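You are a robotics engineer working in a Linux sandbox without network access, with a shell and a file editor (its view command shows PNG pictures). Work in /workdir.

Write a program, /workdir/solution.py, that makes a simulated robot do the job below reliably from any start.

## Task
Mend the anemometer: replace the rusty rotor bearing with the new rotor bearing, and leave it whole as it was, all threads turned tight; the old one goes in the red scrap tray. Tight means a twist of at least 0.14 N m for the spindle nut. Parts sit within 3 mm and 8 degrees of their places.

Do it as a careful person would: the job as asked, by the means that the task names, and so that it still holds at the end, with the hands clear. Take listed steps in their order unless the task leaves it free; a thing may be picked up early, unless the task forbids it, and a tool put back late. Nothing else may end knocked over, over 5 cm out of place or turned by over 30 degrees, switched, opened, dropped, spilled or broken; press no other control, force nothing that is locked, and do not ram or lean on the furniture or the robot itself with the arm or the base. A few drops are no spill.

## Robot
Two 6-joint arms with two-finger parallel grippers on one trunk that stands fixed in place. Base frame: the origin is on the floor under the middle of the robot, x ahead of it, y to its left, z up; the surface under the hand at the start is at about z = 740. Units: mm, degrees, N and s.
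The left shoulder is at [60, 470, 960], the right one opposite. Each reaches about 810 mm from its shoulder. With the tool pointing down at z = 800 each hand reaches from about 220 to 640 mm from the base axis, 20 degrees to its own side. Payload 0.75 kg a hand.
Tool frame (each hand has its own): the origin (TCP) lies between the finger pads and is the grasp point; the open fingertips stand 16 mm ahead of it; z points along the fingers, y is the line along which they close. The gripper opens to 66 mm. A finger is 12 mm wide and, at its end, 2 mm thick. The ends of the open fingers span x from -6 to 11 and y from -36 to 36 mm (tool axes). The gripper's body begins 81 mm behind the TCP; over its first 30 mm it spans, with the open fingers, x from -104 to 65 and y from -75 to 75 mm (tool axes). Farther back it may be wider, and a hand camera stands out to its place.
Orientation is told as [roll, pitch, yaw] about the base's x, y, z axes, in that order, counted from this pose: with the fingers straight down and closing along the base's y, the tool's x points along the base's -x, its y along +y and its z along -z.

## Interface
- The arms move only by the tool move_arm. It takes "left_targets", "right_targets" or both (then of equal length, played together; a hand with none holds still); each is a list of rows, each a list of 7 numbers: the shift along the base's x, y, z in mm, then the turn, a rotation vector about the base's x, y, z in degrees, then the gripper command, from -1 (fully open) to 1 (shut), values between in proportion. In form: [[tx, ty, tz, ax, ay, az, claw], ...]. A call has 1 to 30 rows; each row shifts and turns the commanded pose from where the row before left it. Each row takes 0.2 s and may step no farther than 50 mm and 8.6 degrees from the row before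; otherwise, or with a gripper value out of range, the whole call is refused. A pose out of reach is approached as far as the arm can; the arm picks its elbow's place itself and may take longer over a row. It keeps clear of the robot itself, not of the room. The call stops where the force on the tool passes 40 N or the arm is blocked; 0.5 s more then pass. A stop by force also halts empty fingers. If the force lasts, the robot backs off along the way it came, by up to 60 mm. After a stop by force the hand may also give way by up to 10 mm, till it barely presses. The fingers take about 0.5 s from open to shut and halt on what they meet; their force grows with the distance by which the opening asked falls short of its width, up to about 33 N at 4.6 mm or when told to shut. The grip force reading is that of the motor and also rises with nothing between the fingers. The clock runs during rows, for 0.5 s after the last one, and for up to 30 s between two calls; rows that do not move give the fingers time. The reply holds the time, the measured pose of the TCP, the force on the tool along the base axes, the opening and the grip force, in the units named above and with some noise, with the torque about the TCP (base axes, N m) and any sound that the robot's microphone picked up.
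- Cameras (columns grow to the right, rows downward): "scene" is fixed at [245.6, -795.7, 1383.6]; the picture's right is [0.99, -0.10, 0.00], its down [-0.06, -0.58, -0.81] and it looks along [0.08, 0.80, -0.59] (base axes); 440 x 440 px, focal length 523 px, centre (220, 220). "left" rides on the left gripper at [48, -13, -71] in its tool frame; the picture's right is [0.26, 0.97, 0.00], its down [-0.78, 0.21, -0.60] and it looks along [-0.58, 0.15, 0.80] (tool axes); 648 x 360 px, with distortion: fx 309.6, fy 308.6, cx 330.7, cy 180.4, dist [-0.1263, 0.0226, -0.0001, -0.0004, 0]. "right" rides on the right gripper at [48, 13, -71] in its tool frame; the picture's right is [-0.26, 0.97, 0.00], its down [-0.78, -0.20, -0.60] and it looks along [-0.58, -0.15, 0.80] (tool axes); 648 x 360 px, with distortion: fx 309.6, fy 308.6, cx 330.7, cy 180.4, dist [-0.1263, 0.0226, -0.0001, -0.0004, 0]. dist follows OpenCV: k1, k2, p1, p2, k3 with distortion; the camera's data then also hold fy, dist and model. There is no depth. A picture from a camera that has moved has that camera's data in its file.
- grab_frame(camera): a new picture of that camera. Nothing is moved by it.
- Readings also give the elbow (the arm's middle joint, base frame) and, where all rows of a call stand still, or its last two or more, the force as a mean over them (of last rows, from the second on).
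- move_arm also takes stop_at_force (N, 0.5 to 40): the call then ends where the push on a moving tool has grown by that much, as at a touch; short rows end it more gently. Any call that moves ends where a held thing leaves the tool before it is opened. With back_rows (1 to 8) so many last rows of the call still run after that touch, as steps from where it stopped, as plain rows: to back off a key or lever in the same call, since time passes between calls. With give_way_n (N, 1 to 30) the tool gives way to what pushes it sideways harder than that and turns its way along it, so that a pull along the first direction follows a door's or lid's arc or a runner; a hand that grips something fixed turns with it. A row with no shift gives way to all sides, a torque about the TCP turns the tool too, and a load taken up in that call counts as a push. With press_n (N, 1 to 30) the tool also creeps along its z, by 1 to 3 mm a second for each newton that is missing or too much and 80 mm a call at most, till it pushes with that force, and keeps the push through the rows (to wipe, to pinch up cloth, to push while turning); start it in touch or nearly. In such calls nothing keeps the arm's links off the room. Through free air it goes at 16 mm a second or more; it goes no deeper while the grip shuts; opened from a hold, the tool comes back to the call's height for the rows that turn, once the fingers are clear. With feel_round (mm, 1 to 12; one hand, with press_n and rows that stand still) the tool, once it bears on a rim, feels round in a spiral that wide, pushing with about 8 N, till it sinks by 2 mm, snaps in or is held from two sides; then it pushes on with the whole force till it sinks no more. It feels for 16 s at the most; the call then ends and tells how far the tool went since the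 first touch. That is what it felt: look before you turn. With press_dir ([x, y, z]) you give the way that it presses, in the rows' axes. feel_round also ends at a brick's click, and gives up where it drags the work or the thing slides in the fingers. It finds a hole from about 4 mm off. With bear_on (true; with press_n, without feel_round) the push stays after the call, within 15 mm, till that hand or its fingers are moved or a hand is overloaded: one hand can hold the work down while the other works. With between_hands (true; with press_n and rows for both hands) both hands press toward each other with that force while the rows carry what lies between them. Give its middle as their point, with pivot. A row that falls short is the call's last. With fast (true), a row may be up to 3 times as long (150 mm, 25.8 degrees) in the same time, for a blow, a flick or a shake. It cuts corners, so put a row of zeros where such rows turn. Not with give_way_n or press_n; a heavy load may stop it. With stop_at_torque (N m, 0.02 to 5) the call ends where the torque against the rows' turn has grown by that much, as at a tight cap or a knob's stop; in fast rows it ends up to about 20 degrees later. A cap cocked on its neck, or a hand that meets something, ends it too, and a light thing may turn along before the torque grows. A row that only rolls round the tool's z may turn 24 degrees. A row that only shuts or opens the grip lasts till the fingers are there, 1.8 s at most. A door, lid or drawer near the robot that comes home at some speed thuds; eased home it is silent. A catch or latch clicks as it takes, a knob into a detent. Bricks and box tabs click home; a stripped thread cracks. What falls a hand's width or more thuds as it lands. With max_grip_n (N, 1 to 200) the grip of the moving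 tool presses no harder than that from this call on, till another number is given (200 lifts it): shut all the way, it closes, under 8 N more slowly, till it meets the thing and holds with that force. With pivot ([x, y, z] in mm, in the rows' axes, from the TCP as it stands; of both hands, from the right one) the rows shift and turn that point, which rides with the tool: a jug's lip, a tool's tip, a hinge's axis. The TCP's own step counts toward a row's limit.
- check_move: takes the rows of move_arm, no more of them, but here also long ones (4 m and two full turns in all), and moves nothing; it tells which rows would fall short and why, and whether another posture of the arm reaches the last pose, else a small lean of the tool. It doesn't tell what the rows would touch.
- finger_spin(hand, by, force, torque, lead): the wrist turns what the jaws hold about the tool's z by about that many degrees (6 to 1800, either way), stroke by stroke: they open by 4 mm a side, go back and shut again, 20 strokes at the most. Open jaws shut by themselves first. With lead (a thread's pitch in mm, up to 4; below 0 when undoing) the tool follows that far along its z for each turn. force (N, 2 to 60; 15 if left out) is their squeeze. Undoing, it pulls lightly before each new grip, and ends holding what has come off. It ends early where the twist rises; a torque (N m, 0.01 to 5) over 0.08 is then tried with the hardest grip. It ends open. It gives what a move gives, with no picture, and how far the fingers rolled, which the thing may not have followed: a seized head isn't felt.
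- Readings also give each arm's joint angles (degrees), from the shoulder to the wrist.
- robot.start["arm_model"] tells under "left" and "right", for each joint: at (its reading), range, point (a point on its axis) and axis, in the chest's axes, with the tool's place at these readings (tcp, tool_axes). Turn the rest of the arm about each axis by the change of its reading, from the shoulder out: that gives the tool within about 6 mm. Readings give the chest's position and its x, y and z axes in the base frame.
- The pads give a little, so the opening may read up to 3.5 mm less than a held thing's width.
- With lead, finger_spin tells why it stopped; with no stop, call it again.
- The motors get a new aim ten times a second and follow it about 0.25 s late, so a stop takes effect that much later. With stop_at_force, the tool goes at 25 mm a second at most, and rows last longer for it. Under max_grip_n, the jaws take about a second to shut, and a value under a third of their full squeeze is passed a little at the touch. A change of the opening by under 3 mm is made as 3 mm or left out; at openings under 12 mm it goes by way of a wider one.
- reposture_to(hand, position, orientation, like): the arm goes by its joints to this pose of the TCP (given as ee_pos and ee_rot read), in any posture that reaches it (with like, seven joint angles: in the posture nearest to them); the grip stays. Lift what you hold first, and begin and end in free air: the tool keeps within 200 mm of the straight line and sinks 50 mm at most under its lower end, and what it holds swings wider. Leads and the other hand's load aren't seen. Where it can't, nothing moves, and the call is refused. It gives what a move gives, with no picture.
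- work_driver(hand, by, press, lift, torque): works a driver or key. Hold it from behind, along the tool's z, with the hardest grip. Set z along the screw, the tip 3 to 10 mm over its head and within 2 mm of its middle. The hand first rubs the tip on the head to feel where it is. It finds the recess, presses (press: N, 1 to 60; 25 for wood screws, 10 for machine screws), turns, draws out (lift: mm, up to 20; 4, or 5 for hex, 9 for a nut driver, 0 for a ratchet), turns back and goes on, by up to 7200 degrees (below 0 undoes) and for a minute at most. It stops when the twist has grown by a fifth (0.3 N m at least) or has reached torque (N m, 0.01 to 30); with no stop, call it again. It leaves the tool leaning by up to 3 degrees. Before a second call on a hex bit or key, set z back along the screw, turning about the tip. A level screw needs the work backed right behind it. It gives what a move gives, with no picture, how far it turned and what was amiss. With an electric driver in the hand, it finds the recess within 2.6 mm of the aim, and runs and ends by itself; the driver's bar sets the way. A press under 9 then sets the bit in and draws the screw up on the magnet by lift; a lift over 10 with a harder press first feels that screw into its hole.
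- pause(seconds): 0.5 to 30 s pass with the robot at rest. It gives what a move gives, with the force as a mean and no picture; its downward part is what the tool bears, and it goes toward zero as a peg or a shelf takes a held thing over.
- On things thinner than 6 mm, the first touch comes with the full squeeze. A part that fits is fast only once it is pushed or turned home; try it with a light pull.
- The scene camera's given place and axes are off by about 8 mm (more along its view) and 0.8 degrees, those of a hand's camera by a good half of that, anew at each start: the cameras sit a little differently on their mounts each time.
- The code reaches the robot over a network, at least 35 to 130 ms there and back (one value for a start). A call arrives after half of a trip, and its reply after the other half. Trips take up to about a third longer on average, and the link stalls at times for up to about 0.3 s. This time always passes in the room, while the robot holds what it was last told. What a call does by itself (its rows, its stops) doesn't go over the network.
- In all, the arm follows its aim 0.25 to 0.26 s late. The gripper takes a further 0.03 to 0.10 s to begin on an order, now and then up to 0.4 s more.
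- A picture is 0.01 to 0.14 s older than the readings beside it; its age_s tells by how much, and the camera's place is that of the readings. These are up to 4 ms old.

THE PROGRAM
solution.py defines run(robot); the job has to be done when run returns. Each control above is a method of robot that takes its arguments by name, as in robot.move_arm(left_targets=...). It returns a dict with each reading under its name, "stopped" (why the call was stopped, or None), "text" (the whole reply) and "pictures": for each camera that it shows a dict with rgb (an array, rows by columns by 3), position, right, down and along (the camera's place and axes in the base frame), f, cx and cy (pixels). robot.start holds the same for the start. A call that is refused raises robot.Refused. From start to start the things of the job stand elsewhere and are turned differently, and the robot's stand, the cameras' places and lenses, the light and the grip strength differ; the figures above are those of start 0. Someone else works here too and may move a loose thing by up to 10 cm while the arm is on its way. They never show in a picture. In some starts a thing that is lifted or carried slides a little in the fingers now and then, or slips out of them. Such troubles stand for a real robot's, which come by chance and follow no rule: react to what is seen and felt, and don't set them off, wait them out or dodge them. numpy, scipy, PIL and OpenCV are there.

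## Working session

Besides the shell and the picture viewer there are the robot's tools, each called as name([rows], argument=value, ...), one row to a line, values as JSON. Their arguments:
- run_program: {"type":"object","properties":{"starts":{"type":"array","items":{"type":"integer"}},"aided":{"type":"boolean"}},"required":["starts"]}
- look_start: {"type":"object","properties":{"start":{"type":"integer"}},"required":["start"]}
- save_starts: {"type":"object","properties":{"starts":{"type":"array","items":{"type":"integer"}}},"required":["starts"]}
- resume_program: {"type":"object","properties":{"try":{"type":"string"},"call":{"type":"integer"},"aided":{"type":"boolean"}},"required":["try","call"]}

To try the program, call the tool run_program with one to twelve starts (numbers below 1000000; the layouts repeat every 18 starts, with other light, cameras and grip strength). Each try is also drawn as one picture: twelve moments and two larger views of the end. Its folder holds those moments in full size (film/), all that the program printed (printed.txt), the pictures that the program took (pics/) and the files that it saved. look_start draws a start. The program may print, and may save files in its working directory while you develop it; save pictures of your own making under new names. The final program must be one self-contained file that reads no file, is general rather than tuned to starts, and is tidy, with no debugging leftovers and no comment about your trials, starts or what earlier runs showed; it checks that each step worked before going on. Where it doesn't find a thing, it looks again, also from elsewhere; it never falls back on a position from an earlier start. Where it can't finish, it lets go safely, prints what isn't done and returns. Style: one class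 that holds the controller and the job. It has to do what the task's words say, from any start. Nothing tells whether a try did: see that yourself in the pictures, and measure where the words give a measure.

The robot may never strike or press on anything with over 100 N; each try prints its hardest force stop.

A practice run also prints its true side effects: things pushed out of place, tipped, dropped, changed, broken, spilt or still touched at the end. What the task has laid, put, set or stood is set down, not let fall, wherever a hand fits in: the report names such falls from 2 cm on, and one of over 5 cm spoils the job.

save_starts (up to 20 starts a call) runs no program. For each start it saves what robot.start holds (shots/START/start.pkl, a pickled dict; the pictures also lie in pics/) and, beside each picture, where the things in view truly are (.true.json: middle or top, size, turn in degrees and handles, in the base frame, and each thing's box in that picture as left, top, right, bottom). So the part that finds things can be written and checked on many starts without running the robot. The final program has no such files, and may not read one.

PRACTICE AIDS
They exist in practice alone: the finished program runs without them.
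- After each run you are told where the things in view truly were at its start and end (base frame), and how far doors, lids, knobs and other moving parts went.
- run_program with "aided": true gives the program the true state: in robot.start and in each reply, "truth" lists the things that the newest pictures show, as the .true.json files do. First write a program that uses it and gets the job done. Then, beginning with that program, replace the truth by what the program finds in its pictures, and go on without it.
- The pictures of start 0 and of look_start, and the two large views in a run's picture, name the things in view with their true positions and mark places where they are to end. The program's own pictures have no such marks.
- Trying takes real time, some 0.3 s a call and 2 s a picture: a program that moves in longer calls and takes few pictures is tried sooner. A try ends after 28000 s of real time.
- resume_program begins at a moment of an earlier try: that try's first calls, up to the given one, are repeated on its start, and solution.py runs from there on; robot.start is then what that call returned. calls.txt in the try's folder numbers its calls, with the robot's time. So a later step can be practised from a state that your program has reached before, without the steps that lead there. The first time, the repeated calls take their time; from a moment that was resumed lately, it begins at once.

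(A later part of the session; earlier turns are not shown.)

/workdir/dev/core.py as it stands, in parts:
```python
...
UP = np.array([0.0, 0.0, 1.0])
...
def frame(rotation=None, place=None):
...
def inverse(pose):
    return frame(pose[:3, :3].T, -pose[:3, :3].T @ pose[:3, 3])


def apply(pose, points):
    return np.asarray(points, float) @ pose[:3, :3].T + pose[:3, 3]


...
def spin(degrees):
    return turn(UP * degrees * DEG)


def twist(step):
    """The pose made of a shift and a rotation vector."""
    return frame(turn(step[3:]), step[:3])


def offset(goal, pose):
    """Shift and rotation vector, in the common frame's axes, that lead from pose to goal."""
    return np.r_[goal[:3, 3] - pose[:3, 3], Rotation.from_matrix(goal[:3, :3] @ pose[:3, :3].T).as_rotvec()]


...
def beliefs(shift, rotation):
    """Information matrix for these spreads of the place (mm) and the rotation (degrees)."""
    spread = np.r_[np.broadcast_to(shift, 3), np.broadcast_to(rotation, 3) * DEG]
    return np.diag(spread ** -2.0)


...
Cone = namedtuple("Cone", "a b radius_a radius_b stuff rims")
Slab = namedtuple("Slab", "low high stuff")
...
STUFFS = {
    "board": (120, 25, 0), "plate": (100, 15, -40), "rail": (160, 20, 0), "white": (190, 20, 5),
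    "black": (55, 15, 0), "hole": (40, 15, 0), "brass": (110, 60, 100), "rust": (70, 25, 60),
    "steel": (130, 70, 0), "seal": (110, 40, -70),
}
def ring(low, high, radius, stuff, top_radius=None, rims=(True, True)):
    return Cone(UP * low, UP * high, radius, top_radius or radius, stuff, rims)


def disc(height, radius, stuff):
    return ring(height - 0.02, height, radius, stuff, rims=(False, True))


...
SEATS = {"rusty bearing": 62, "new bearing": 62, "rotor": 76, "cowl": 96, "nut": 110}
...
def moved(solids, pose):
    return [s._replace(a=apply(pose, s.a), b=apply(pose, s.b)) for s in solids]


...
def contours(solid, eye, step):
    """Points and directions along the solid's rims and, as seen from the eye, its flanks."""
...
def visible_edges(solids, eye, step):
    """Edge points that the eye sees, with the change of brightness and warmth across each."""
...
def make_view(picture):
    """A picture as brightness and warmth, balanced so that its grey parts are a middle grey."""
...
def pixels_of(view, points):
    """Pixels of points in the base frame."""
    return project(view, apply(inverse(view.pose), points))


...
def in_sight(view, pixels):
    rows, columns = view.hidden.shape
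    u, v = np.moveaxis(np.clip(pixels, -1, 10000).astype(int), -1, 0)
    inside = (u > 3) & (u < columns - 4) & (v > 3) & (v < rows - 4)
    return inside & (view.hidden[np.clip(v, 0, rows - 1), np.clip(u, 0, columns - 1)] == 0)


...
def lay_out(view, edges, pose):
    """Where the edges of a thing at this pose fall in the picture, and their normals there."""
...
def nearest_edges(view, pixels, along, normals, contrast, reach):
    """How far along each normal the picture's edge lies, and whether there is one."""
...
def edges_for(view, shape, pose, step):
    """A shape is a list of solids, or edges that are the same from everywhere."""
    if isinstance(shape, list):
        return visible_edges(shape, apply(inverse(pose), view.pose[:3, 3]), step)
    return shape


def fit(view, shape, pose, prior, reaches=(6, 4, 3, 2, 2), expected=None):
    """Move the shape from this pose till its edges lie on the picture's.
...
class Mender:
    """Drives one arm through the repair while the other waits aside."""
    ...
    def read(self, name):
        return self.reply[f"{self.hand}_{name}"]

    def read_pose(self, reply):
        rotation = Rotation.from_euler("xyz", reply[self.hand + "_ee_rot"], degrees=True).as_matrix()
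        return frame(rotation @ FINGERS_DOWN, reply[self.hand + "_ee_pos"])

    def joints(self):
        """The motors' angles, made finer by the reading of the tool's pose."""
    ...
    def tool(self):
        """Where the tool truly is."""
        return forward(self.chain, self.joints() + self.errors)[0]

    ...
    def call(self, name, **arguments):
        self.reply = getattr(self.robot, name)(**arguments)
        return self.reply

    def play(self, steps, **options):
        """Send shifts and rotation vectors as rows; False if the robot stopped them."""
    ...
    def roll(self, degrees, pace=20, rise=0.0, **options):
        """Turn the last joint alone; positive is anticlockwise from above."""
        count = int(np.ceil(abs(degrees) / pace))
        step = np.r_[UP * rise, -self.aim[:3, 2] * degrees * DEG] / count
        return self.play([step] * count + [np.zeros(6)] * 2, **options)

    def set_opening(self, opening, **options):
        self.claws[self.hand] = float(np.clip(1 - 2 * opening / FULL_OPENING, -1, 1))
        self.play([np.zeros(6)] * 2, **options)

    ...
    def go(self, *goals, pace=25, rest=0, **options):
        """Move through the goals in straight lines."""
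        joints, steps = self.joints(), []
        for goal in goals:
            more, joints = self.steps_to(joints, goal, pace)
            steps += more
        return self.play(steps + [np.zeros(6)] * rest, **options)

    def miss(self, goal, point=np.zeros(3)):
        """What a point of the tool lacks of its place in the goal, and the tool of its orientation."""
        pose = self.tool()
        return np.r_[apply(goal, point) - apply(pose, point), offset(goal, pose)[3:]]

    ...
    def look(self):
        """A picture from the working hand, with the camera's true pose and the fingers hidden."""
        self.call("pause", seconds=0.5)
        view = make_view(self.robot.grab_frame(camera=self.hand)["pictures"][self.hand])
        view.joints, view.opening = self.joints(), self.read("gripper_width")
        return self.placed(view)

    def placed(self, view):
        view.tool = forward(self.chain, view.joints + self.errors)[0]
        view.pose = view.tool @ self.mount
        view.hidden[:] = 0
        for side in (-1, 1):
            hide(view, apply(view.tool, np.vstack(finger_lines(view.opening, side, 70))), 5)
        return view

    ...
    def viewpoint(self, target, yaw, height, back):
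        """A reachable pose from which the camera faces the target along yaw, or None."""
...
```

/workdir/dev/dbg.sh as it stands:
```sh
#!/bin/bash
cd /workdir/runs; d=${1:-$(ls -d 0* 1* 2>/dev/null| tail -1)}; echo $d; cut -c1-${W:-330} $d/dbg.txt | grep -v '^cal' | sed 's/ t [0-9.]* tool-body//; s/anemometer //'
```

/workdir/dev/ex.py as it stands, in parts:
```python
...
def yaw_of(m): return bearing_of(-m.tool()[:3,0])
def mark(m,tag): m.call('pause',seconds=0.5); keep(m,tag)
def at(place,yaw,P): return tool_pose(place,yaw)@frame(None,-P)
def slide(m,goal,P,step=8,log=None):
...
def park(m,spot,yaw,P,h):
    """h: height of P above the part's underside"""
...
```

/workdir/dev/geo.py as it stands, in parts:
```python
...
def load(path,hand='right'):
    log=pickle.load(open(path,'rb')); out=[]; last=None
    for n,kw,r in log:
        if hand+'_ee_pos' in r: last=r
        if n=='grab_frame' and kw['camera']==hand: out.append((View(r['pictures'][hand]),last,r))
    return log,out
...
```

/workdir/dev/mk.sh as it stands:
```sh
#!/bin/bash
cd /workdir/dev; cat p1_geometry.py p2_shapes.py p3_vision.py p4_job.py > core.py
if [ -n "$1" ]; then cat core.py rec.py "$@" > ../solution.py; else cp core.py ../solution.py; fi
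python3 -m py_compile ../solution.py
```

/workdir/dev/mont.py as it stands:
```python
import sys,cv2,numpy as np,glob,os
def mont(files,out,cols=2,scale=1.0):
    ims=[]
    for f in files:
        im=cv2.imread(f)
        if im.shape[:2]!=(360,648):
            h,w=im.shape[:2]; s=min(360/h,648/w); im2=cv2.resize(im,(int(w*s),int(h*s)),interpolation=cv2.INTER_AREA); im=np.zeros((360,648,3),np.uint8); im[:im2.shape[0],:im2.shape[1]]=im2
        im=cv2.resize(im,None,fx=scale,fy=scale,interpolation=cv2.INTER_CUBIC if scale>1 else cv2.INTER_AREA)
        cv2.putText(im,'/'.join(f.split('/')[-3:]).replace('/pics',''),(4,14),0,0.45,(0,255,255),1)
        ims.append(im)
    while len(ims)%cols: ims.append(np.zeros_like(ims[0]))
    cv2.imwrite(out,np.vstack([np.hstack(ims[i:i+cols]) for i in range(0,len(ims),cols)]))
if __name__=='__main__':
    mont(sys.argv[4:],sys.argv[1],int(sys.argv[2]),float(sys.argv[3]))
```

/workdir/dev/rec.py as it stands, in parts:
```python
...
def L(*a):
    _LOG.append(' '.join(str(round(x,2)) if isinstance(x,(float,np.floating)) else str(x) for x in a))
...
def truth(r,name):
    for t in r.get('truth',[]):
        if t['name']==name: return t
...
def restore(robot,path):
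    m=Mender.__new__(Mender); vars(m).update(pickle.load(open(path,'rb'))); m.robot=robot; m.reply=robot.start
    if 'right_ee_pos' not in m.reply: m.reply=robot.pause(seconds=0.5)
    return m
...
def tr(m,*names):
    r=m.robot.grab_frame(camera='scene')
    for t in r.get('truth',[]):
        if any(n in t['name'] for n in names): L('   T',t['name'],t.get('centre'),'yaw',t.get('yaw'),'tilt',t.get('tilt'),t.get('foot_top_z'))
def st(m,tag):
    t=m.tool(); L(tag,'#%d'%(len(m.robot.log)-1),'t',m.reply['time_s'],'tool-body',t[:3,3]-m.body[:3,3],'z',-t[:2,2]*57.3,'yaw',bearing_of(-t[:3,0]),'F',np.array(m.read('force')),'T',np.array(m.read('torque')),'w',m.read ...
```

View /workdir/pics/m.png

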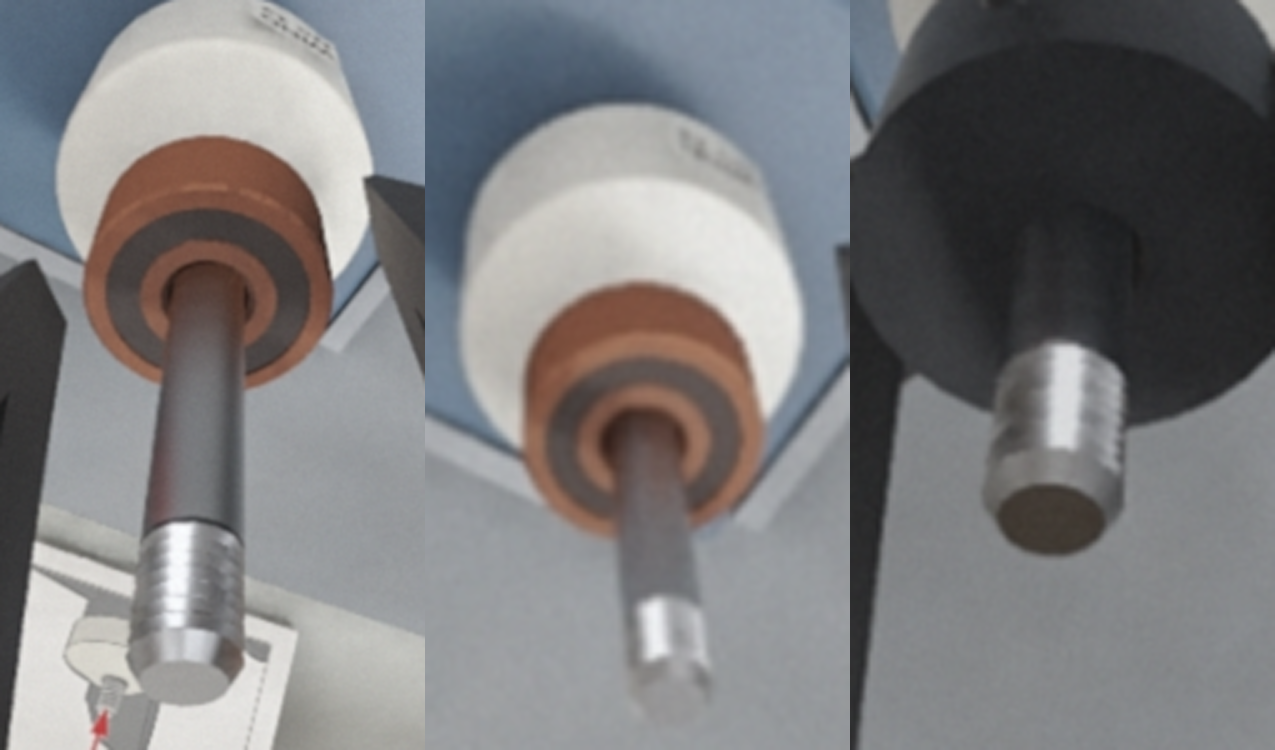

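```bash
cd /workdir/dev; cat > e6.py <<'EOF'
def job(robot):
    m=restore(robot,'/workdir/runs/015_start3/state_brg.pkl'); P=np.array([2.0,0,0]); B=m.body[:3,3]
    sgn=1; first=True
    for k in range(14):
        fz=np.mean([m.read('force')[2]])
        up=float(np.clip((fz+6.0)*1.0,-2,4))
        c=m.miss(at(B+UP*81,yaw_of(m),P),P)*[0.7,0.7,0,0.7,0.7,0]
        m.play([c+np.r_[0,0,up,0,0,0]])
        m.roll(sgn*(45 if first else 90),15); sgn=-sgn; first=False
        r=m.robot.grab_frame(camera='scene'); a,b=truth(r,'rusty rotor bearing'),truth(r,'anemometer body')
        L(k,(m.tool()[:3,3]-B),np.array(m.read('mean force')),m.read('torque')[2],a and a['centre'],b['centre'],b['tilt'])
        if m.tool()[2,3]-B[2]>105: break
EOF
./mk.sh ex.py e6.py
```

```text
(no output)
```

resume_program(try="015_start3", call=279, aided=true)

```text
start 3: the program ran to its end; ended at 374 s after 42 calls; force stops 0; side effects: anemometer worn is still touched; picture: runs/017_start3/film.png
truly, at the start (base frame, mm): new rotor bearing middle [341.0, -169.0, 757.0], turned 69.0 degrees; cup rotor middle [447.0, -79.0, 836.0], turned -90.0 degrees; rain cowl middle [450.0, -60.0, 853.0], turned -90.0 degrees; spindle nut middle [450.0, -60.0, 870.0], turned -90.0 degrees; rusty rotor bearing middle [450.0, -60.0, 819.0], turned -90.0 degrees; red scrap tray inside top [472.0, -237.0, 754.0], turned -94.0 degrees; scrap tray middle [472.0, -237.0, 764.0], turned -94.0 degrees; anemometer body middle [450.0, -60.0, 811.0], turned -90.0 degrees; anemometer kit board middle [420.0, -60.0, 749.0], turned -90.0 degrees; anemometer leaflet middle [698.0, -155.0, 873.0], turned -90.0 degrees
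truly, at the end (base frame, mm): new rotor bearing middle [341.0, -169.0, 757.0], turned 69.0 degrees; cup rotor middle [331.0, -313.0, 771.0], turned 179.0 degrees; rain cowl middle [314.0, -120.0, 757.0], turned -79.0 degrees; spindle nut middle [318.0, -72.0, 760.0], turned -47.0 degrees; rusty rotor bearing middle [451.0, -59.0, 828.0], turned -135.0 degrees; red scrap tray inside top [472.0, -237.0, 754.0], turned -94.0 degrees; anemometer body middle [450.0, -60.0, 811.0], turned -91.0 degrees; anemometer kit board middle [420.0, -60.0, 749.0], turned -90.0 degrees; scrap tray middle [472.0, -237.0, 764.0], turned -94.0 degrees; anemometer leaflet middle [698.0, -155.0, 873.0], turned -90.0 degrees
```

```bash
/workdir/dev/dbg.sh
```

```text
017_start3
0 [ 0.72  1.58 78.24] [2.5  3.07 2.9 ] -0.11 [450.0, -60.0, 819.0] [450.0, -60.0, 811.0] 0
1 [ 1.02 -0.33 78.34] [ 4.09  3.68 -1.18] 0.09 [449.0, -61.0, 819.0] [450.0, -60.0, 811.0] 0
2 [ 0.04  0.41 78.13] [8.27 8.84 0.32] -0.11 [449.0, -61.0, 819.0] [449.0, -60.0, 811.0] 0
3 [-0.66 -0.73 81.23] [-0.52 -0.35 -5.79] 0.13 [447.0, -61.0, 822.0] [448.0, -61.0, 812.0] 1
4 [ 0.04  0.19 81.42] [-3.38 -3.26 -4.49] -0.1 [450.0, -61.0, 822.0] [449.0, -61.0, 811.0] 0
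5 [ 1.41  0.17 81.46] [ 4.25  3.88 -1.11] 0.06 [450.0, -60.0, 822.0] [449.0, -61.0, 811.0] 0
6 [-0.06  0.27 83.62] [-5.95 -5.68 -6.76] -0.1 [449.0, -61.0, 824.0] [449.0, -61.0, 811.0] 0
7 [ 1.73 -0.14 84.35] [-4.53 -5.37 -2.88] 0.11 [450.0, -60.0, 825.0] [449.0, -61.0, 811.0] 0
8 [ 0.72  1.76 85.05] [-1.87 -1.28 -1.13] -0.1 [450.0, -60.0, 826.0] [450.0, -60.0, 811.0] 0
9 [ 2.01  0.14 84.74] [ 0.04 -0.31 -5.17] 0.09 [450.0, -60.0, 825.0] [450.0, -60.0, 811.0] 0
10 [ 0.53  1.78 85.16] [ 5.56  5.78 -0.7 ] -0.05 [450.0, -60.0, 826.0] [450.0, -60.0, 811.0] 0
11 [ 0.83  0.05 86.25] [ 0.28 -0.44 -6.35] 0.08 [449.0, -60.0, 827.0] [450.0, -60.0, 811.0] 0
12 [ 0.71  0.94 87.14] [-4.5  -4.27 -8.07] -0.05 [450.0, -60.0, 828.0] [449.0, -60.0, 811.0] 0
13 [ 2.61  0.64 87.05] [ 3.89  3.25 -1.62] 0.11 [451.0, -59.0, 828.0] [450.0, -60.0, 811.0] 0
```

```bash
cd /workdir/dev; cat > e6.py <<'EOF'
def job(robot):
    m=restore(robot,'/workdir/runs/015_start3/state_brg.pkl'); P=np.array([2.0,0,0]); B=m.body[:3,3]
    sgn=1; first=True
    for k in range(10):
        for i in range(5):
            fz=m.read('force')[2]
            if fz<-6: break
            c=m.miss(at(B+UP*81,yaw_of(m),P),P)*[0.7,0.7,0,0.7,0.7,0]
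            z0=m.tool()[2,3]
            m.play([c+np.r_[0,0,3,0,0,0],np.zeros(6),np.zeros(6)])
            if m.tool()[2,3]>z0+2: break
        m.roll(sgn*(140 if first else 280),20,rise=3); sgn=-sgn; first=False
        r=m.robot.grab_frame(camera='scene'); a,b=truth(r,'rusty rotor bearing'),truth(r,'anemometer body')
        L(k,i,fz,(m.tool()[:3,3]-B),np.array(m.read('mean force')),m.read('torque')[2],a and a['centre'],b['centre'],b['tilt'])
        if k in (1,3): m.look()
        if m.tool()[2,3]-B[2]>110: break
    m.roll(-yaw_of(m)+45); yaw=45
    slide(m,at(B+UP*160,yaw,P),P,log=['rusty','body']); m.look(); mark(m,'out')
    t=truth(m.robot.grab_frame(camera='scene'),'scrap tray')['centre']
    park(m,np.array(t[:2])+[5,-5],30,P,22); tr(m,'rusty')
    m.go(m.viewpoint(B,45,160,60)); m.look()
    m.go(m.viewpoint(B,20,140,70)); m.look()
    m.set_opening(50); N=np.array([341+4,-169-4,B[2]])
    m.go(m.viewpoint(N,20,130,30)); m.look(); m.go(m.viewpoint(N,20,50,10)); m.look(); mark(m,'new')
EOF
./mk.sh ex.py e6.py
```

```text
(no output)
```

resume_program(try="015_start3", call=279, aided=true)

```text
start 3: the program ran to its end; ended at 380 s after 34 calls; force stops 0; side effects: anemometer worn is still touched; picture: runs/018_start3/film.png
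truly, at the start (base frame, mm): new rotor bearing middle [341.0, -169.0, 757.0], turned 69.0 degrees; cup rotor middle [447.0, -79.0, 836.0], turned -90.0 degrees; rain cowl middle [450.0, -60.0, 853.0], turned -90.0 degrees; spindle nut middle [450.0, -60.0, 870.0], turned -90.0 degrees; rusty rotor bearing middle [450.0, -60.0, 819.0], turned -90.0 degrees; red scrap tray inside top [472.0, -237.0, 754.0], turned -94.0 degrees; scrap tray middle [472.0, -237.0, 764.0], turned -94.0 degrees; anemometer body middle [450.0, -60.0, 811.0], turned -90.0 degrees; anemometer kit board middle [420.0, -60.0, 749.0], turned -90.0 degrees; anemometer leaflet middle [698.0, -155.0, 873.0], turned -90.0 degrees
truly, at the end (base frame, mm): new rotor bearing middle [341.0, -169.0, 757.0], turned 69.0 degrees; cup rotor middle [331.0, -313.0, 771.0], turned 179.0 degrees; rain cowl middle [314.0, -120.0, 757.0], turned -79.0 degrees; spindle nut middle [318.0, -72.0, 760.0], turned -47.0 degrees; rusty rotor bearing middle [452.0, -58.0, 874.0], turned -86.0 degrees; anemometer body middle [453.0, -57.0, 832.0], turned -89.0 degrees; anemometer kit board middle [420.0, -60.0, 749.0], turned -90.0 degrees; scrap tray middle [472.0, -237.0, 764.0], turned -94.0 degrees; anemometer leaflet middle [698.0, -155.0, 873.0], turned -90.0 degrees
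Traceback (most recent call last):
  File "solution.py", line 745, in run
    try: job(robot)
         ~~~^^^^^^^
  File "solution.py", line 800, in job
    slide(m,at(B+UP*160,yaw,P),P,log=['rusty','body']); m.look(); mark(m,'out')
    ~~~~~^^^^^^^^^^^^^^^^^^^^^^^^^^^^^^^^^^^^^^^^^^^^^
  File "solution.py", line 771, in slide
    if m.read('force')[2]<-9: L('HELD',np.array(F).tolist()); tr(m,*log); raise RuntimeError('held')
                                                                          ^^^^^^^^^^^^^^^^^^^^^^^^^^
RuntimeError: held
```

```bash
/workdir/dev/dbg.sh; cd /workdir/runs/018*/pics; python3 /workdir/dev/mont.py /workdir/pics/m.png 3 0.7 *right.png
```

```text
018_start3
0 4 -4.3 [-1.35 -0.42 80.04] [ 2.19  3.03 -5.66] -0.08 [449.0, -61.0, 821.0] [450.0, -60.0, 811.0] 0
1 2 -7.8 [-0.57 -1.53 84.42] [ 4.62  4.96 -6.92] 0.06 [449.0, -60.0, 825.0] [449.0, -61.0, 811.0] 0
2 0 -8.8 [-1.75 -0.5  88.55] [ 9.46  9.32 -4.13] -0.03 [449.0, -61.0, 829.0] [449.0, -61.0, 811.0] 0
3 1 -10.1 [-0.66 -1.26 93.45] [ 6.4   5.96 -5.79] 0.11 [449.0, -60.0, 834.0] [449.0, -61.0, 811.0] 0
4 0 -7.2 [-1.66 -0.55 96.76] [ 0.2   0.59 -7.79] -0.11 [449.0, -61.0, 837.0] [449.0, -61.0, 811.0] 0
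5 0 -10.1 [ -0.21  -0.72 100.64] [ 7.05  6.55 -2.17] 0.07 [449.0, -60.0, 841.0] [449.0, -61.0, 811.0] 0
6 2 -9.1 [ -1.58  -1.01 105.39] [ 3.96  4.68 -6.66] -0.11 [449.0, -61.0, 846.0] [449.0, -61.0, 811.0] 0
7 0 -10.1 [ -0.78  -1.42 110.41] [ 7.56  7.96 -6.07] 0.07 [449.0, -61.0, 851.0] [449.0, -61.0, 811.0] 0
HELD [[-1.9, -2.4, -36.4, -8.1], [1.5, 1.0, -26.5, -9.7]]
   T rusty rotor bearing [452.0, -58.0, 874.0] yaw -86.0 tilt 1 [867.0, 881.0]
   T body [453.0, -57.0, 832.0] yaw -89.0 tilt 2 [769.0, 895.0]
Traceback (most recent call last):
  File "solution.py", line 745, in run
    try: job(robot)
         ~~~^^^^^^^
  File "solution.py", line 800, in job
    slide(m,at(B+UP*160,yaw,P),P,log=['rusty','body']); m.look(); mark(m,'out')
    ~~~~~^^^^^^^^^^^^^^^^^^^^^^^^^^^^^^^^^^^^^^^^^^^^^
  File "solution.py", line 771, in slide
    if m.read('force')[2]<-9: L('HELD',np.array(F).tolist()); tr(m,*log); raise RuntimeError('held')
                                                                          ^^^^^^^^^^^^^^^^^^^^^^^^^^
RuntimeError: held
```

View /workdir/pics/m.png

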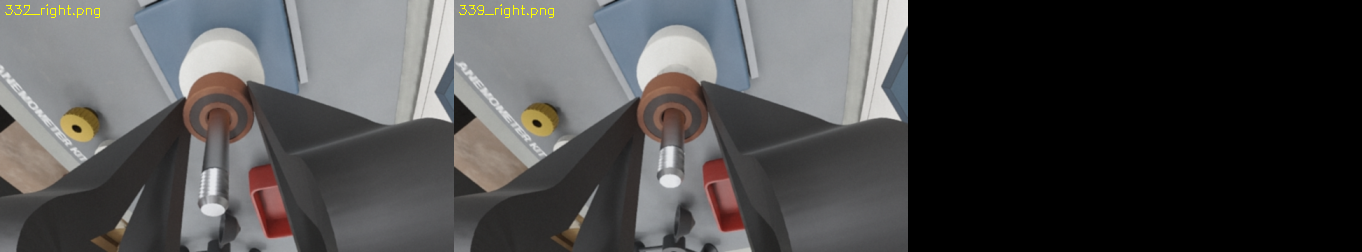

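```bash
cd /workdir/dev; tail -12 ../runs/018_start3/calls.txt | tr '\n' ';'; python3 - <<'EOF'
import pickle
log=pickle.load(open('/workdir/runs/018_start3/log.pkl','rb'))
print([(i+279,n[:4],len(kw.get('right_targets',[]))) for i,(n,kw,r) in enumerate(log)][-12:])
EOF
cat > e6.py <<'EOF'
def job(robot):
    m=restore(robot,'/workdir/runs/015_start3/state_brg.pkl'); P=np.array([2.0,0,0]); B=m.body[:3,3]
    m.aim=m.read_pose(m.reply)
    st(m,'a'); tr(m,'rusty','body'); m.look()
    m.set_opening(40); st(m,'open'); tr(m,'rusty','body'); m.call('pause',seconds=3); tr(m,'rusty','body'); m.look()
EOF
./mk.sh ex.py e6.py
```

```text
302 365.5 s move_arm;303 365.6 s grab_frame;304 366.8 s move_arm;305 367.9 s move_arm;306 371.7 s move_arm;307 371.8 s grab_frame;308 375.5 s move_arm;309 375.6 s grab_frame;310 378.0 s move_arm;311 379.2 s move_arm;312 380.3 s move_arm;313 380.4 s grab_frame;[(302, 'move', 16), (303, 'grab', 0), (304, 'move', 3), (305, 'move', 3), (306, 'move', 16), (307, 'grab', 0), (308, 'move', 16), (309, 'grab', 0), (310, 'move', 9), (311, 'move', 3), (312, 'move', 3), (313, 'grab', 0)]
```

resume_program(try="018_start3", call=308, aided=true)

```text
start 3: the program ran to its end; ended at 383 s after 9 calls; force stops 0; side effects: none; picture: runs/019_start3/film.png
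truly, at the start (base frame, mm): new rotor bearing middle [341.0, -169.0, 757.0], turned 69.0 degrees; cup rotor middle [447.0, -79.0, 836.0], turned -90.0 degrees; rain cowl middle [450.0, -60.0, 853.0], turned -90.0 degrees; spindle nut middle [450.0, -60.0, 870.0], turned -90.0 degrees; rusty rotor bearing middle [450.0, -60.0, 819.0], turned -90.0 degrees; red scrap tray inside top [472.0, -237.0, 754.0], turned -94.0 degrees; scrap tray middle [472.0, -237.0, 764.0], turned -94.0 degrees; anemometer body middle [450.0, -60.0, 811.0], turned -90.0 degrees; anemometer kit board middle [420.0, -60.0, 749.0], turned -90.0 degrees; anemometer leaflet middle [698.0, -155.0, 873.0], turned -90.0 degrees
truly, at the end (base frame, mm): new rotor bearing middle [341.0, -169.0, 757.0], turned 69.0 degrees; cup rotor middle [331.0, -313.0, 771.0], turned 179.0 degrees; rain cowl middle [314.0, -120.0, 757.0], turned -79.0 degrees; spindle nut middle [318.0, -72.0, 760.0], turned -47.0 degrees; rusty rotor bearing middle [449.0, -61.0, 850.0], turned 134.0 degrees; red scrap tray inside top [472.0, -237.0, 754.0], turned -94.0 degrees; anemometer body middle [449.0, -61.0, 811.0], turned -90.0 degrees; anemometer kit board middle [420.0, -60.0, 749.0], turned -90.0 degrees; scrap tray middle [472.0, -237.0, 764.0], turned -94.0 degrees; anemometer leaflet middle [698.0, -155.0, 873.0], turned -90.0 degrees
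```

```bash
/workdir/dev/dbg.sh
```

```text
019_start3
a #0 [ -0.86  -1.41 109.9 ] z [0.   0.23] yaw -94.22 F [ 8.2  9.4 -6.3] T [-0.06  0.05  0.13] w 26.9 g 32.9
   T rusty rotor bearing [449.0, -61.0, 850.0] yaw 134.0 tilt 0 [843.0, 857.0]
   T body [449.0, -61.0, 811.0] yaw -90.0 tilt 0 [750.0, 871.0]
open #4 [ -0.09  -0.83 114.92] z [-0.37 -0.17] yaw -95.23 F [ 7.8  7.6 -0.6] T [-0.06  0.11  0.  ] w 39.8 g 0.2
   T rusty rotor bearing [449.0, -61.0, 850.0] yaw 134.0 tilt 0 [843.0, 857.0]
   T body [449.0, -61.0, 811.0] yaw -90.0 tilt 0 [750.0, 871.0]
   T rusty rotor bearing [449.0, -61.0, 850.0] yaw 134.0 tilt 0 [843.0, 857.0]
   T body [449.0, -61.0, 811.0] yaw -90.0 tilt 0 [750.0, 871.0]
```

```bash
cd /workdir/dev; cat > off.py <<'EOF'
"""offline helpers: rebuild views from a run's log with a kept state"""
import pickle,sys
import core
from core import *
core.L=lambda *a:None
np.set_printoptions(precision=2,suppress=True,linewidth=190)
U=np.array([1,1,1,57.3,57.3,57.3])
def dec(p): return {**p,'rgb':cv2.imdecode(p['rgb'],1)[...,::-1]}
def load(run,state):
    log=pickle.load(open('/workdir/runs/%s/log.pkl'%run,'rb'))
    m=Mender.__new__(Mender); vars(m).update(pickle.load(open('/workdir/runs/%s.pkl'%state,'rb')))
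    views=[]
    for i,(n,kw,r) in enumerate(log):
        if m.hand+'_ee_pos' in r: m.reply=r
        if n=='grab_frame' and kw['camera']==m.hand:
            v=make_view(dec(r['pictures'][m.hand])); v.joints,v.opening=m.joints(),m.read('gripper_width'); v.i=i; v.raw=dec(r['pictures'][m.hand])['rgb']; v.truth=r.get('truth')
            views.append(m.placed(v))
    return m,views
def overlay(view,items,box=None,scale=3):
    im=cv2.resize(np.ascontiguousarray(view.raw[...,::-1]),None,fx=scale,fy=scale,interpolation=cv2.INTER_CUBIC)
    allp=[]
    for k,(shape,pose) in enumerate(items):
        e=edges_for(view,shape,pose,1.0); px=pixels_of(view,apply(pose,e.points)); ok=in_sight(view,px); allp.append(px[ok])
        for p in px[ok]: cv2.circle(im,tuple(np.int32((p+0.5)*scale-0.5+0.5)),1,[(0,255,0),(255,0,255),(0,255,255)][k%3],-1)
    if box:
        c=np.vstack(allp[:1]).mean(0)*scale; w,h=box; x=int(np.clip(c[0]-w/2,0,im.shape[1]-w)); y=int(np.clip(c[1]-h/2,0,im.shape[0]-h)); im=im[y:y+h,x:x+w]
    return im
def sheet(ims,cols,out='/workdir/pics/m.png'):
    ims=list(ims)
    while len(ims)%cols: ims.append(np.zeros_like(ims[0]))
    cv2.imwrite(out,np.vstack([np.hstack(ims[i:i+cols]) for i in range(0,len(ims),cols)]))
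EOF
cat > t14.py <<'EOF'
from off import *
P=dict(plate=45,pz=8.9,rin=45.3,rout=51,rl=37.6,rz=8.35,nr=14.7,dz0=24.3,dr=21.7,dz1=50.3,cr=10,sr=3.7,sz=110,tr=3.9,tz=119,top=2.9,
 br=13.2,b1=10.8,b2=6.6,b3=4.5,hr=16.5,h3=4.5,wr=18.9,wz=8.7,wt=10,w3=4.5,kr=7.9,kz=9.3,kh=13.7,k3=4,
 ar=2.8,az=10,ux=70.1,uy0=8.9,uy1=-6.7,uy2=-13.7,u0=20.4,u1=13.1,u2=2.4)
STUFFS.update(gum=(70,20,0),shaft=(90,50,0))
def shapes(p):
    p=SimpleNamespace(**p); S={}
    b=[Slab(np.array([-p.plate,-p.plate,0]),np.array([p.plate,p.plate,p.pz]),"plate")]
    for near,far in ((p.rin,p.rout),(-p.rout,-p.rin)):
        b+=[Slab(np.array([near,-p.rl,0]),np.array([far,p.rl,p.rz]),"rail"),Slab(np.array([-p.rl,near,0]),np.array([p.rl,far,p.rz]),"rail")]
    S['body']=b+[ring(p.pz,p.dz0,p.nr,'white'),ring(p.dz0,p.dz1,p.dr,'white'),ring(p.dz1,62,p.dr,'white',p.cr,(False,True)),ring(62,p.sz,p.sr,'shaft',rims=(True,False)),ring(p.sz,p.tz,p.tr,'steel',rims=(True,False)),ring(p.tz,121,p.tr,'steel',p.top,(False,True))]
    S['rusty bearing']=[ring(0,14,p.br,'rust'),disc(14.02,p.b1,'gum'),disc(14.04,p.b2,'rust'),disc(14.06,p.b3,'hole')]
    r=[ring(0,20,p.hr,'black'),disc(20.02,p.h3,'hole')]
    for k in range(3):
        root,joint,mouth,waist,tip=[spin(120*k)@[x,y,p.az] for x,y in((10,0),(52,0),(p.ux,p.uy0),(p.ux,p.uy1),(p.ux,p.uy2))]
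        r+=[Cone(root,joint,p.ar,p.ar,'black',(False,False)),Cone(mouth,waist,p.u0,p.u1,'black',(True,True)),Cone(waist,tip,p.u1,p.u2,'black',(False,True))]
    S['rotor']=r
    S['cowl']=[ring(0,p.wz,p.wr,'white'),ring(p.wz,14,p.wr,'white',p.wt,(False,True)),disc(14.02,p.w3,'hole')]
    S['nut']=[ring(0,p.kz,p.kr,'brass'),ring(p.kz,20,p.kh,'brass'),disc(20.02,p.k3,'hole')]
    return S
def asm(S,stack,yaw=0):
    return S['body']+[s for n in stack for s in moved(S[n],frame(spin(yaw),UP*SEATS[n]))]
if __name__=='__main__':
    m,V=load('015_start3','015_start3/state_brg')
    print([(k,v.i,v.opening) for k,v in enumerate(V)])
    S=shapes(P); ims=[]
    R=['rusty bearing']
    for k,stack in ((4,R+['rotor','cowl']),(5,R+['rotor','cowl']),(10,R+['rotor']),(11,R+['rotor']),(16,R),(17,R)):
        f=fit(V[k],asm(S,stack),m.body,beliefs(5,2)); print(k,f.match,offset(f.pose,m.body)*U)
        ims.append(overlay(V[k],[(asm(S,stack),f.pose)],(520,760)))
    sheet(ims,3)
EOF
python3 t14.py
```

```text
[(0, 8, 26.9), (1, 13, 26.9), (2, 17, 26.9), (3, 25, 39.1), (4, 30, 39.1), (5, 41, 50.0), (6, 44, 36.0), (7, 54, 36.0), (8, 59, 36.0), (9, 67, 48.3), (10, 72, 48.3), (11, 82, 45.2), (12, 85, 32.3), (13, 99, 32.3), (14, 104, 32.3), (15, 111, 44.2), (16, 116, 44.2), (17, 128, 40.1), (18, 131, 26.9)]
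4 0.9302600472813238 [-0.13 -0.22  0.66  0.7  -0.22  0.82]
5 0.8373983739837398 [-0.15  0.03 -0.91  0.3  -0.02  0.33]
10 0.9203860072376358 [-0.66 -0.35  0.37  0.64 -0.12  0.64]
11 0.8414376321353065 [-0.16 -0.01 -0.69  0.8  -0.23  0.5 ]
16 0.8721109399075501 [-0.08 -0.11  0.03  0.45 -0.51  0.13]
17 0.6860254083484574 [ 0.04  0.13 -0.57  0.34 -0.56  0.02]
```

View /workdir/pics/m.png

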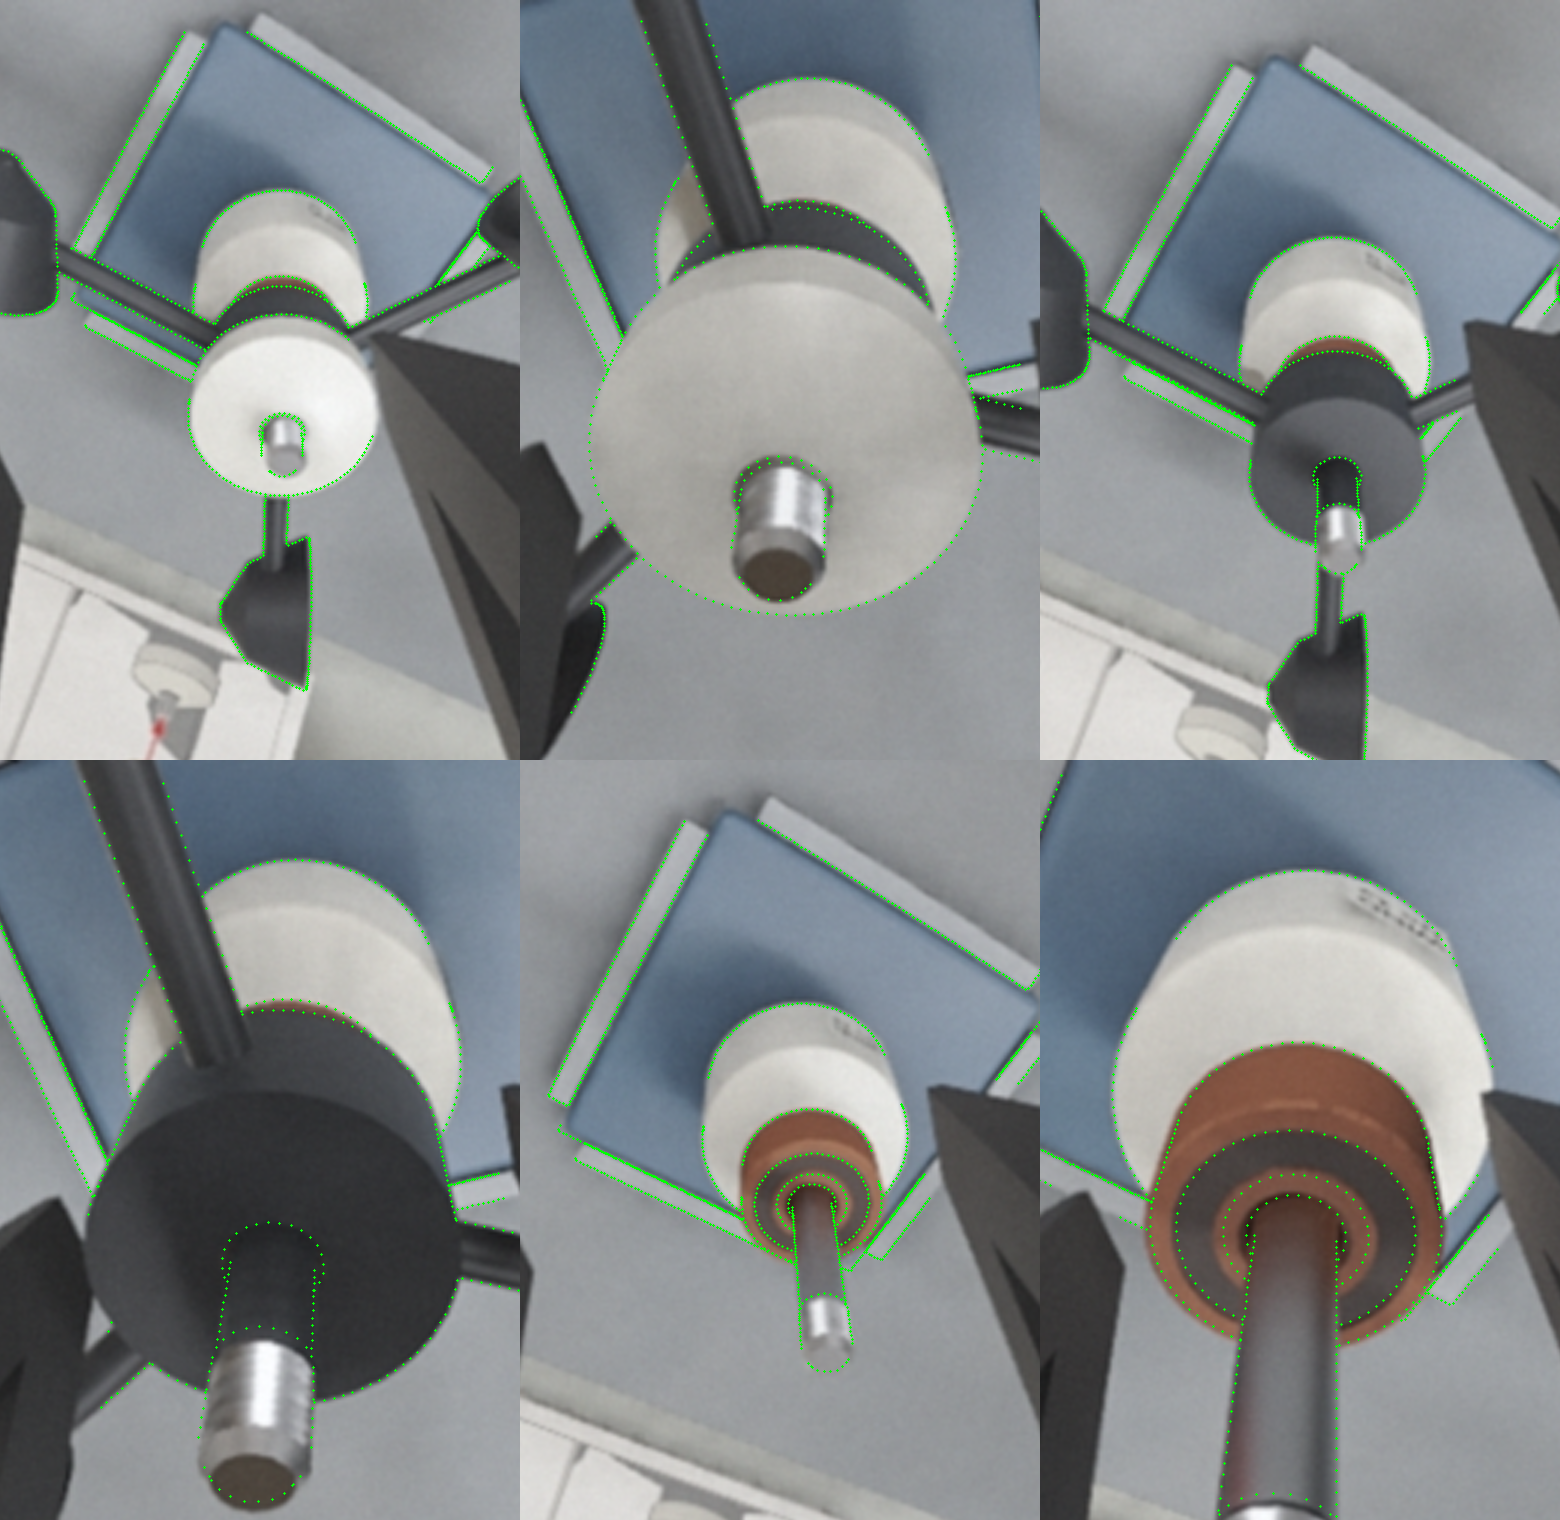

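```bash
cd /workdir/dev; cat > t15.py <<'EOF'
from t14 import *
import t14
STUFFS.update(shade=(170,20,5),matt=(60,15,0),knurl=(100,60,99))
def shapes2(p):
    S=shapes(p); q=SimpleNamespace(**p)
    S['cowl'][0]=S['cowl'][0]._replace(stuff='shade',rims=(True,True))
    S['body']=[s._replace(stuff='shade') if isinstance(s,Cone) and s.stuff=='white' and s.radius_a==s.radius_b else s for s in S['body']]
    S['rotor'].append(disc(20.01,q.hr,'matt')); S['nut'].append(disc(20.01,q.kh,'knurl'))
    return S
R=['rusty bearing']; data=[]
m,V=load('015_start3','015_start3/state_brg')
for k,stack in ((4,R+['rotor','cowl']),(5,R+['rotor','cowl']),(10,R+['rotor']),(11,R+['rotor']),(16,R),(17,R)): data.append([V[k],stack,m.body])
m,V=load('011_start3','015_start3/state_brg')
for k in range(8): data.append([V[k],R+['rotor','cowl','nut'],m.body])
m,V=load('007_start3','007_start3/state_nut')
for k in (8,9): data.append([V[k],R+['rotor','cowl','nut'],m.body])
p=dict(P); names=[k for k in p if k not in('wt','cr','kr','kz')]+['kz']
for it in range(7):
    S=shapes2(p); H=np.eye(len(names))/2.0**2; g=np.zeros(len(names)); ms=[]
    for d in data:
        v,stack,pose=d; f=fit(v,asm(S,stack),pose,beliefs(5,2),(4,3,2,2) if it==0 else (2,2)); d[2]=pose=f.pose; ms.append(f.match)
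        eye=apply(inverse(pose),v.pose[:3,3]); e=visible_edges(asm(S,stack),eye,1.0)
        px,al,no=lay_out(v,e,pose); dist,found=nearest_edges(v,px,al,no,e.contrast,3 if it<3 else 2); ok=found&in_sight(v,px)
        def pts(pp): return np.vstack([l[0] for s in asm(shapes2(pp),stack) for l in contours(s,eye,1.0)])
        base=pts(p); Jd=[]
        for n in names:
            for h in(1e-3,-1e-3):
                a=pts({**p,n:p[n]+h})
                if len(a)==len(base): break
            Jd.append(((pixels_of(v,apply(pose,a[e.index]))-px)*no).sum(1)/h)
        Jp=[((pixels_of(v,apply(pose@twist(n),e.points))-px)*no).sum(1)/n.max() for n in np.diag([1e-2]*3+[1e-4]*3)]
        w=ok/(1+(dist/0.7)**2); A=np.array(Jd).T; B=np.array(Jp).T
        Hbb=B.T@(B*w[:,None])+beliefs(5,2); Hab=A.T@(B*w[:,None])
        H+=A.T@(A*w[:,None])-Hab@np.linalg.solve(Hbb,Hab.T); g+=A.T@(w*dist)-Hab@np.linalg.solve(Hbb,B.T@(w*dist))
    s=np.linalg.solve(H,g)
    for n,x in zip(names,s): p[n]+=x
    print(it,np.mean(ms))
print({k:round(float(v),2) for k,v in p.items()}); print(np.array(ms))
pickle.dump(p,open('dims.pkl','wb'))
EOF
time python3 t15.py
```

```text
0 0.8754044471988662
1 0.9121544723824982
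2 0.9153462299984897
3 0.9178861353942664
4 0.9180471475682161
5 0.918374923457283
6 0.9183443320488888
{'plate': 45.86, 'pz': 7.7, 'rin': 45.87, 'rout': 51.64, 'rl': 38.08, 'rz': 7.71, 'nr': 14.42, 'dz0': 22.95, 'dr': 22.0, 'dz1': 50.26, 'cr': 10.0, 'sr': 3.95, 'sz': 111.33, 'tr': 3.93, 'tz': 120.04, 'top': 3.55, 'br': 13.76, 'b1': 11.35, 'b2': 7.57, 'b3': 5.17, 'hr': 17.02, 'h3': 4.62, 'wr': 19.14, 'wz': 8.99, 'wt': 10.0, 'w3': 4.61, 'kr': 7.9, 'kz': 9.61, 'kh': 14.15, 'k3': 4.19, 'ar': 2.84, 'az': 9.83, 'ux': 71.2, 'uy0': 9.05, 'uy1': -6.69, 'uy2': -13.9, 'u0': 20.79, 'u1': 13.37, 'u2': 2.19}
[0.94 0.86 0.93 0.85 0.94 0.91 0.95 0.94 0.91 0.9  0.93 0.94 0.95 0.96 0.91 0.87]
real	0m22.888s
user	0m33.997s
sys	0m0.228s
```

```bash
cd /workdir/dev; cat > t16.py <<'EOF'
import json,glob,numpy as np,pickle
LAY={}
for s in range(18):
    T={}
    for f in glob.glob('/workdir/shots/%d/pics/*.true.json'%s):
        for t in json.load(open(f))['things']: T[t['name']]=t
    LAY[s]=T
    b=T['anemometer body']; c=np.array(b['centre'][:2]); a=np.radians(b['yaw']+90); R=np.array([[np.cos(a),np.sin(a)],[-np.sin(a),np.cos(a)]])
    sh=np.array([60,470*np.sign(c[1])])
    def d(n):
        t=T.get(n)
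        return '-' if not t else '%s y%d r%d'%(np.int32(R@(np.array(t['centre'][:2])-c)),t['yaw']-b['yaw'],np.linalg.norm(t['centre'][:2]-sh))
    print(s,c,'tray',d('scrap tray'),'| brg',d('new rotor bearing'),'| leaf',d('anemometer leaflet'))
pickle.dump(LAY,open('lay.pkl','wb'))
EOF
python3 t16.py; cd ../runs/015_start3/pics; python3 /workdir/dev/mont.py /workdir/pics/m.png 2 1 197_right.png 206_right.png 242_right.png 290_right.png ../../011_start3/pics/$(ls ../../011_start3/pics | grep right.png | sed -n 3p) ../../011_start3/pics/$(ls ../../011_start3/pics | grep right.png | sed -n 6p)
```

```text
0 [350. -60.] tray [  40 -260] y0 r362 | brg [ -23 -130] y45 r386 | leaf [278  -5] y9 r697
1 [400. -60.] tray [  40 -260] y0 r408 | brg [-111 -140] y-11 r354 | leaf [266   8] y5 r736
2 [450. -60.] tray [ -34 -175] y54 r426 | brg [17 82] y102 r638 | leaf [314 -42] y-16 r794
3 [450. -60.] tray [  22 -177] y-4 r473 | brg [-109 -109] y159 r411 | leaf [248 -95] y0 r711
4 [450. -60.] tray [  40 -260] y0 r455 | brg [-124 -126] y255 r389 | leaf [ 276 -128] y6 r723
5 [400. -60.] tray [  40 -260] y0 r408 | brg [  65 -105] y254 r507 | leaf -
6 [ 400. -110.] tray [  37 -168] y21 r423 | brg [-114 -136] y-12 r318 | leaf [ 280 -105] y-6 r670
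7 [450. -60.] tray [ -33 -241] y-70 r394 | brg [-127 -130] y202 r384 | leaf -
8 [450. -60.] tray [   9 -166] y-3 r467 | brg [-144 -152] y-74 r356 | leaf -
9 [450. -60.] tray [  13 -187] y186 r460 | brg [ -87 -112] y36 r424 | leaf -
10 [450. -60.] tray [  40 -260] y0 r455 | brg [ -93 -157] y234 r390 | leaf -
11 [450. -60.] tray [  40 -260] y0 r455 | brg [-140 -113] y113 r388 | leaf [266 107] y-3 r835
12 [450. -60.] tray [ -76 -191] y-79 r382 | brg [  35 -124] y146 r512 | leaf -
13 [450. -60.] tray [ -59 -234] y41 r374 | brg [ -91 -118] y-34 r417 | leaf -
14 [431. 276.] tray [-146 -184] y-86 r584 | brg [ -11 -145] y-23 r556 | leaf -
15 [400. -60.] tray [  40 -260] y0 r408 | brg [ -19 -134] y38 r423 | leaf [277 -72] y6 r703
16 [ 350. -110.] tray [ -26 -213] y66 r302 | brg [28 94] y-9 r554 | leaf [305  17] y12 r704
17 [400. -60.] tray [ -48 -200] y94 r359 | brg [ -75 -105] y258 r404 | leaf [281  90] y9 r797
```

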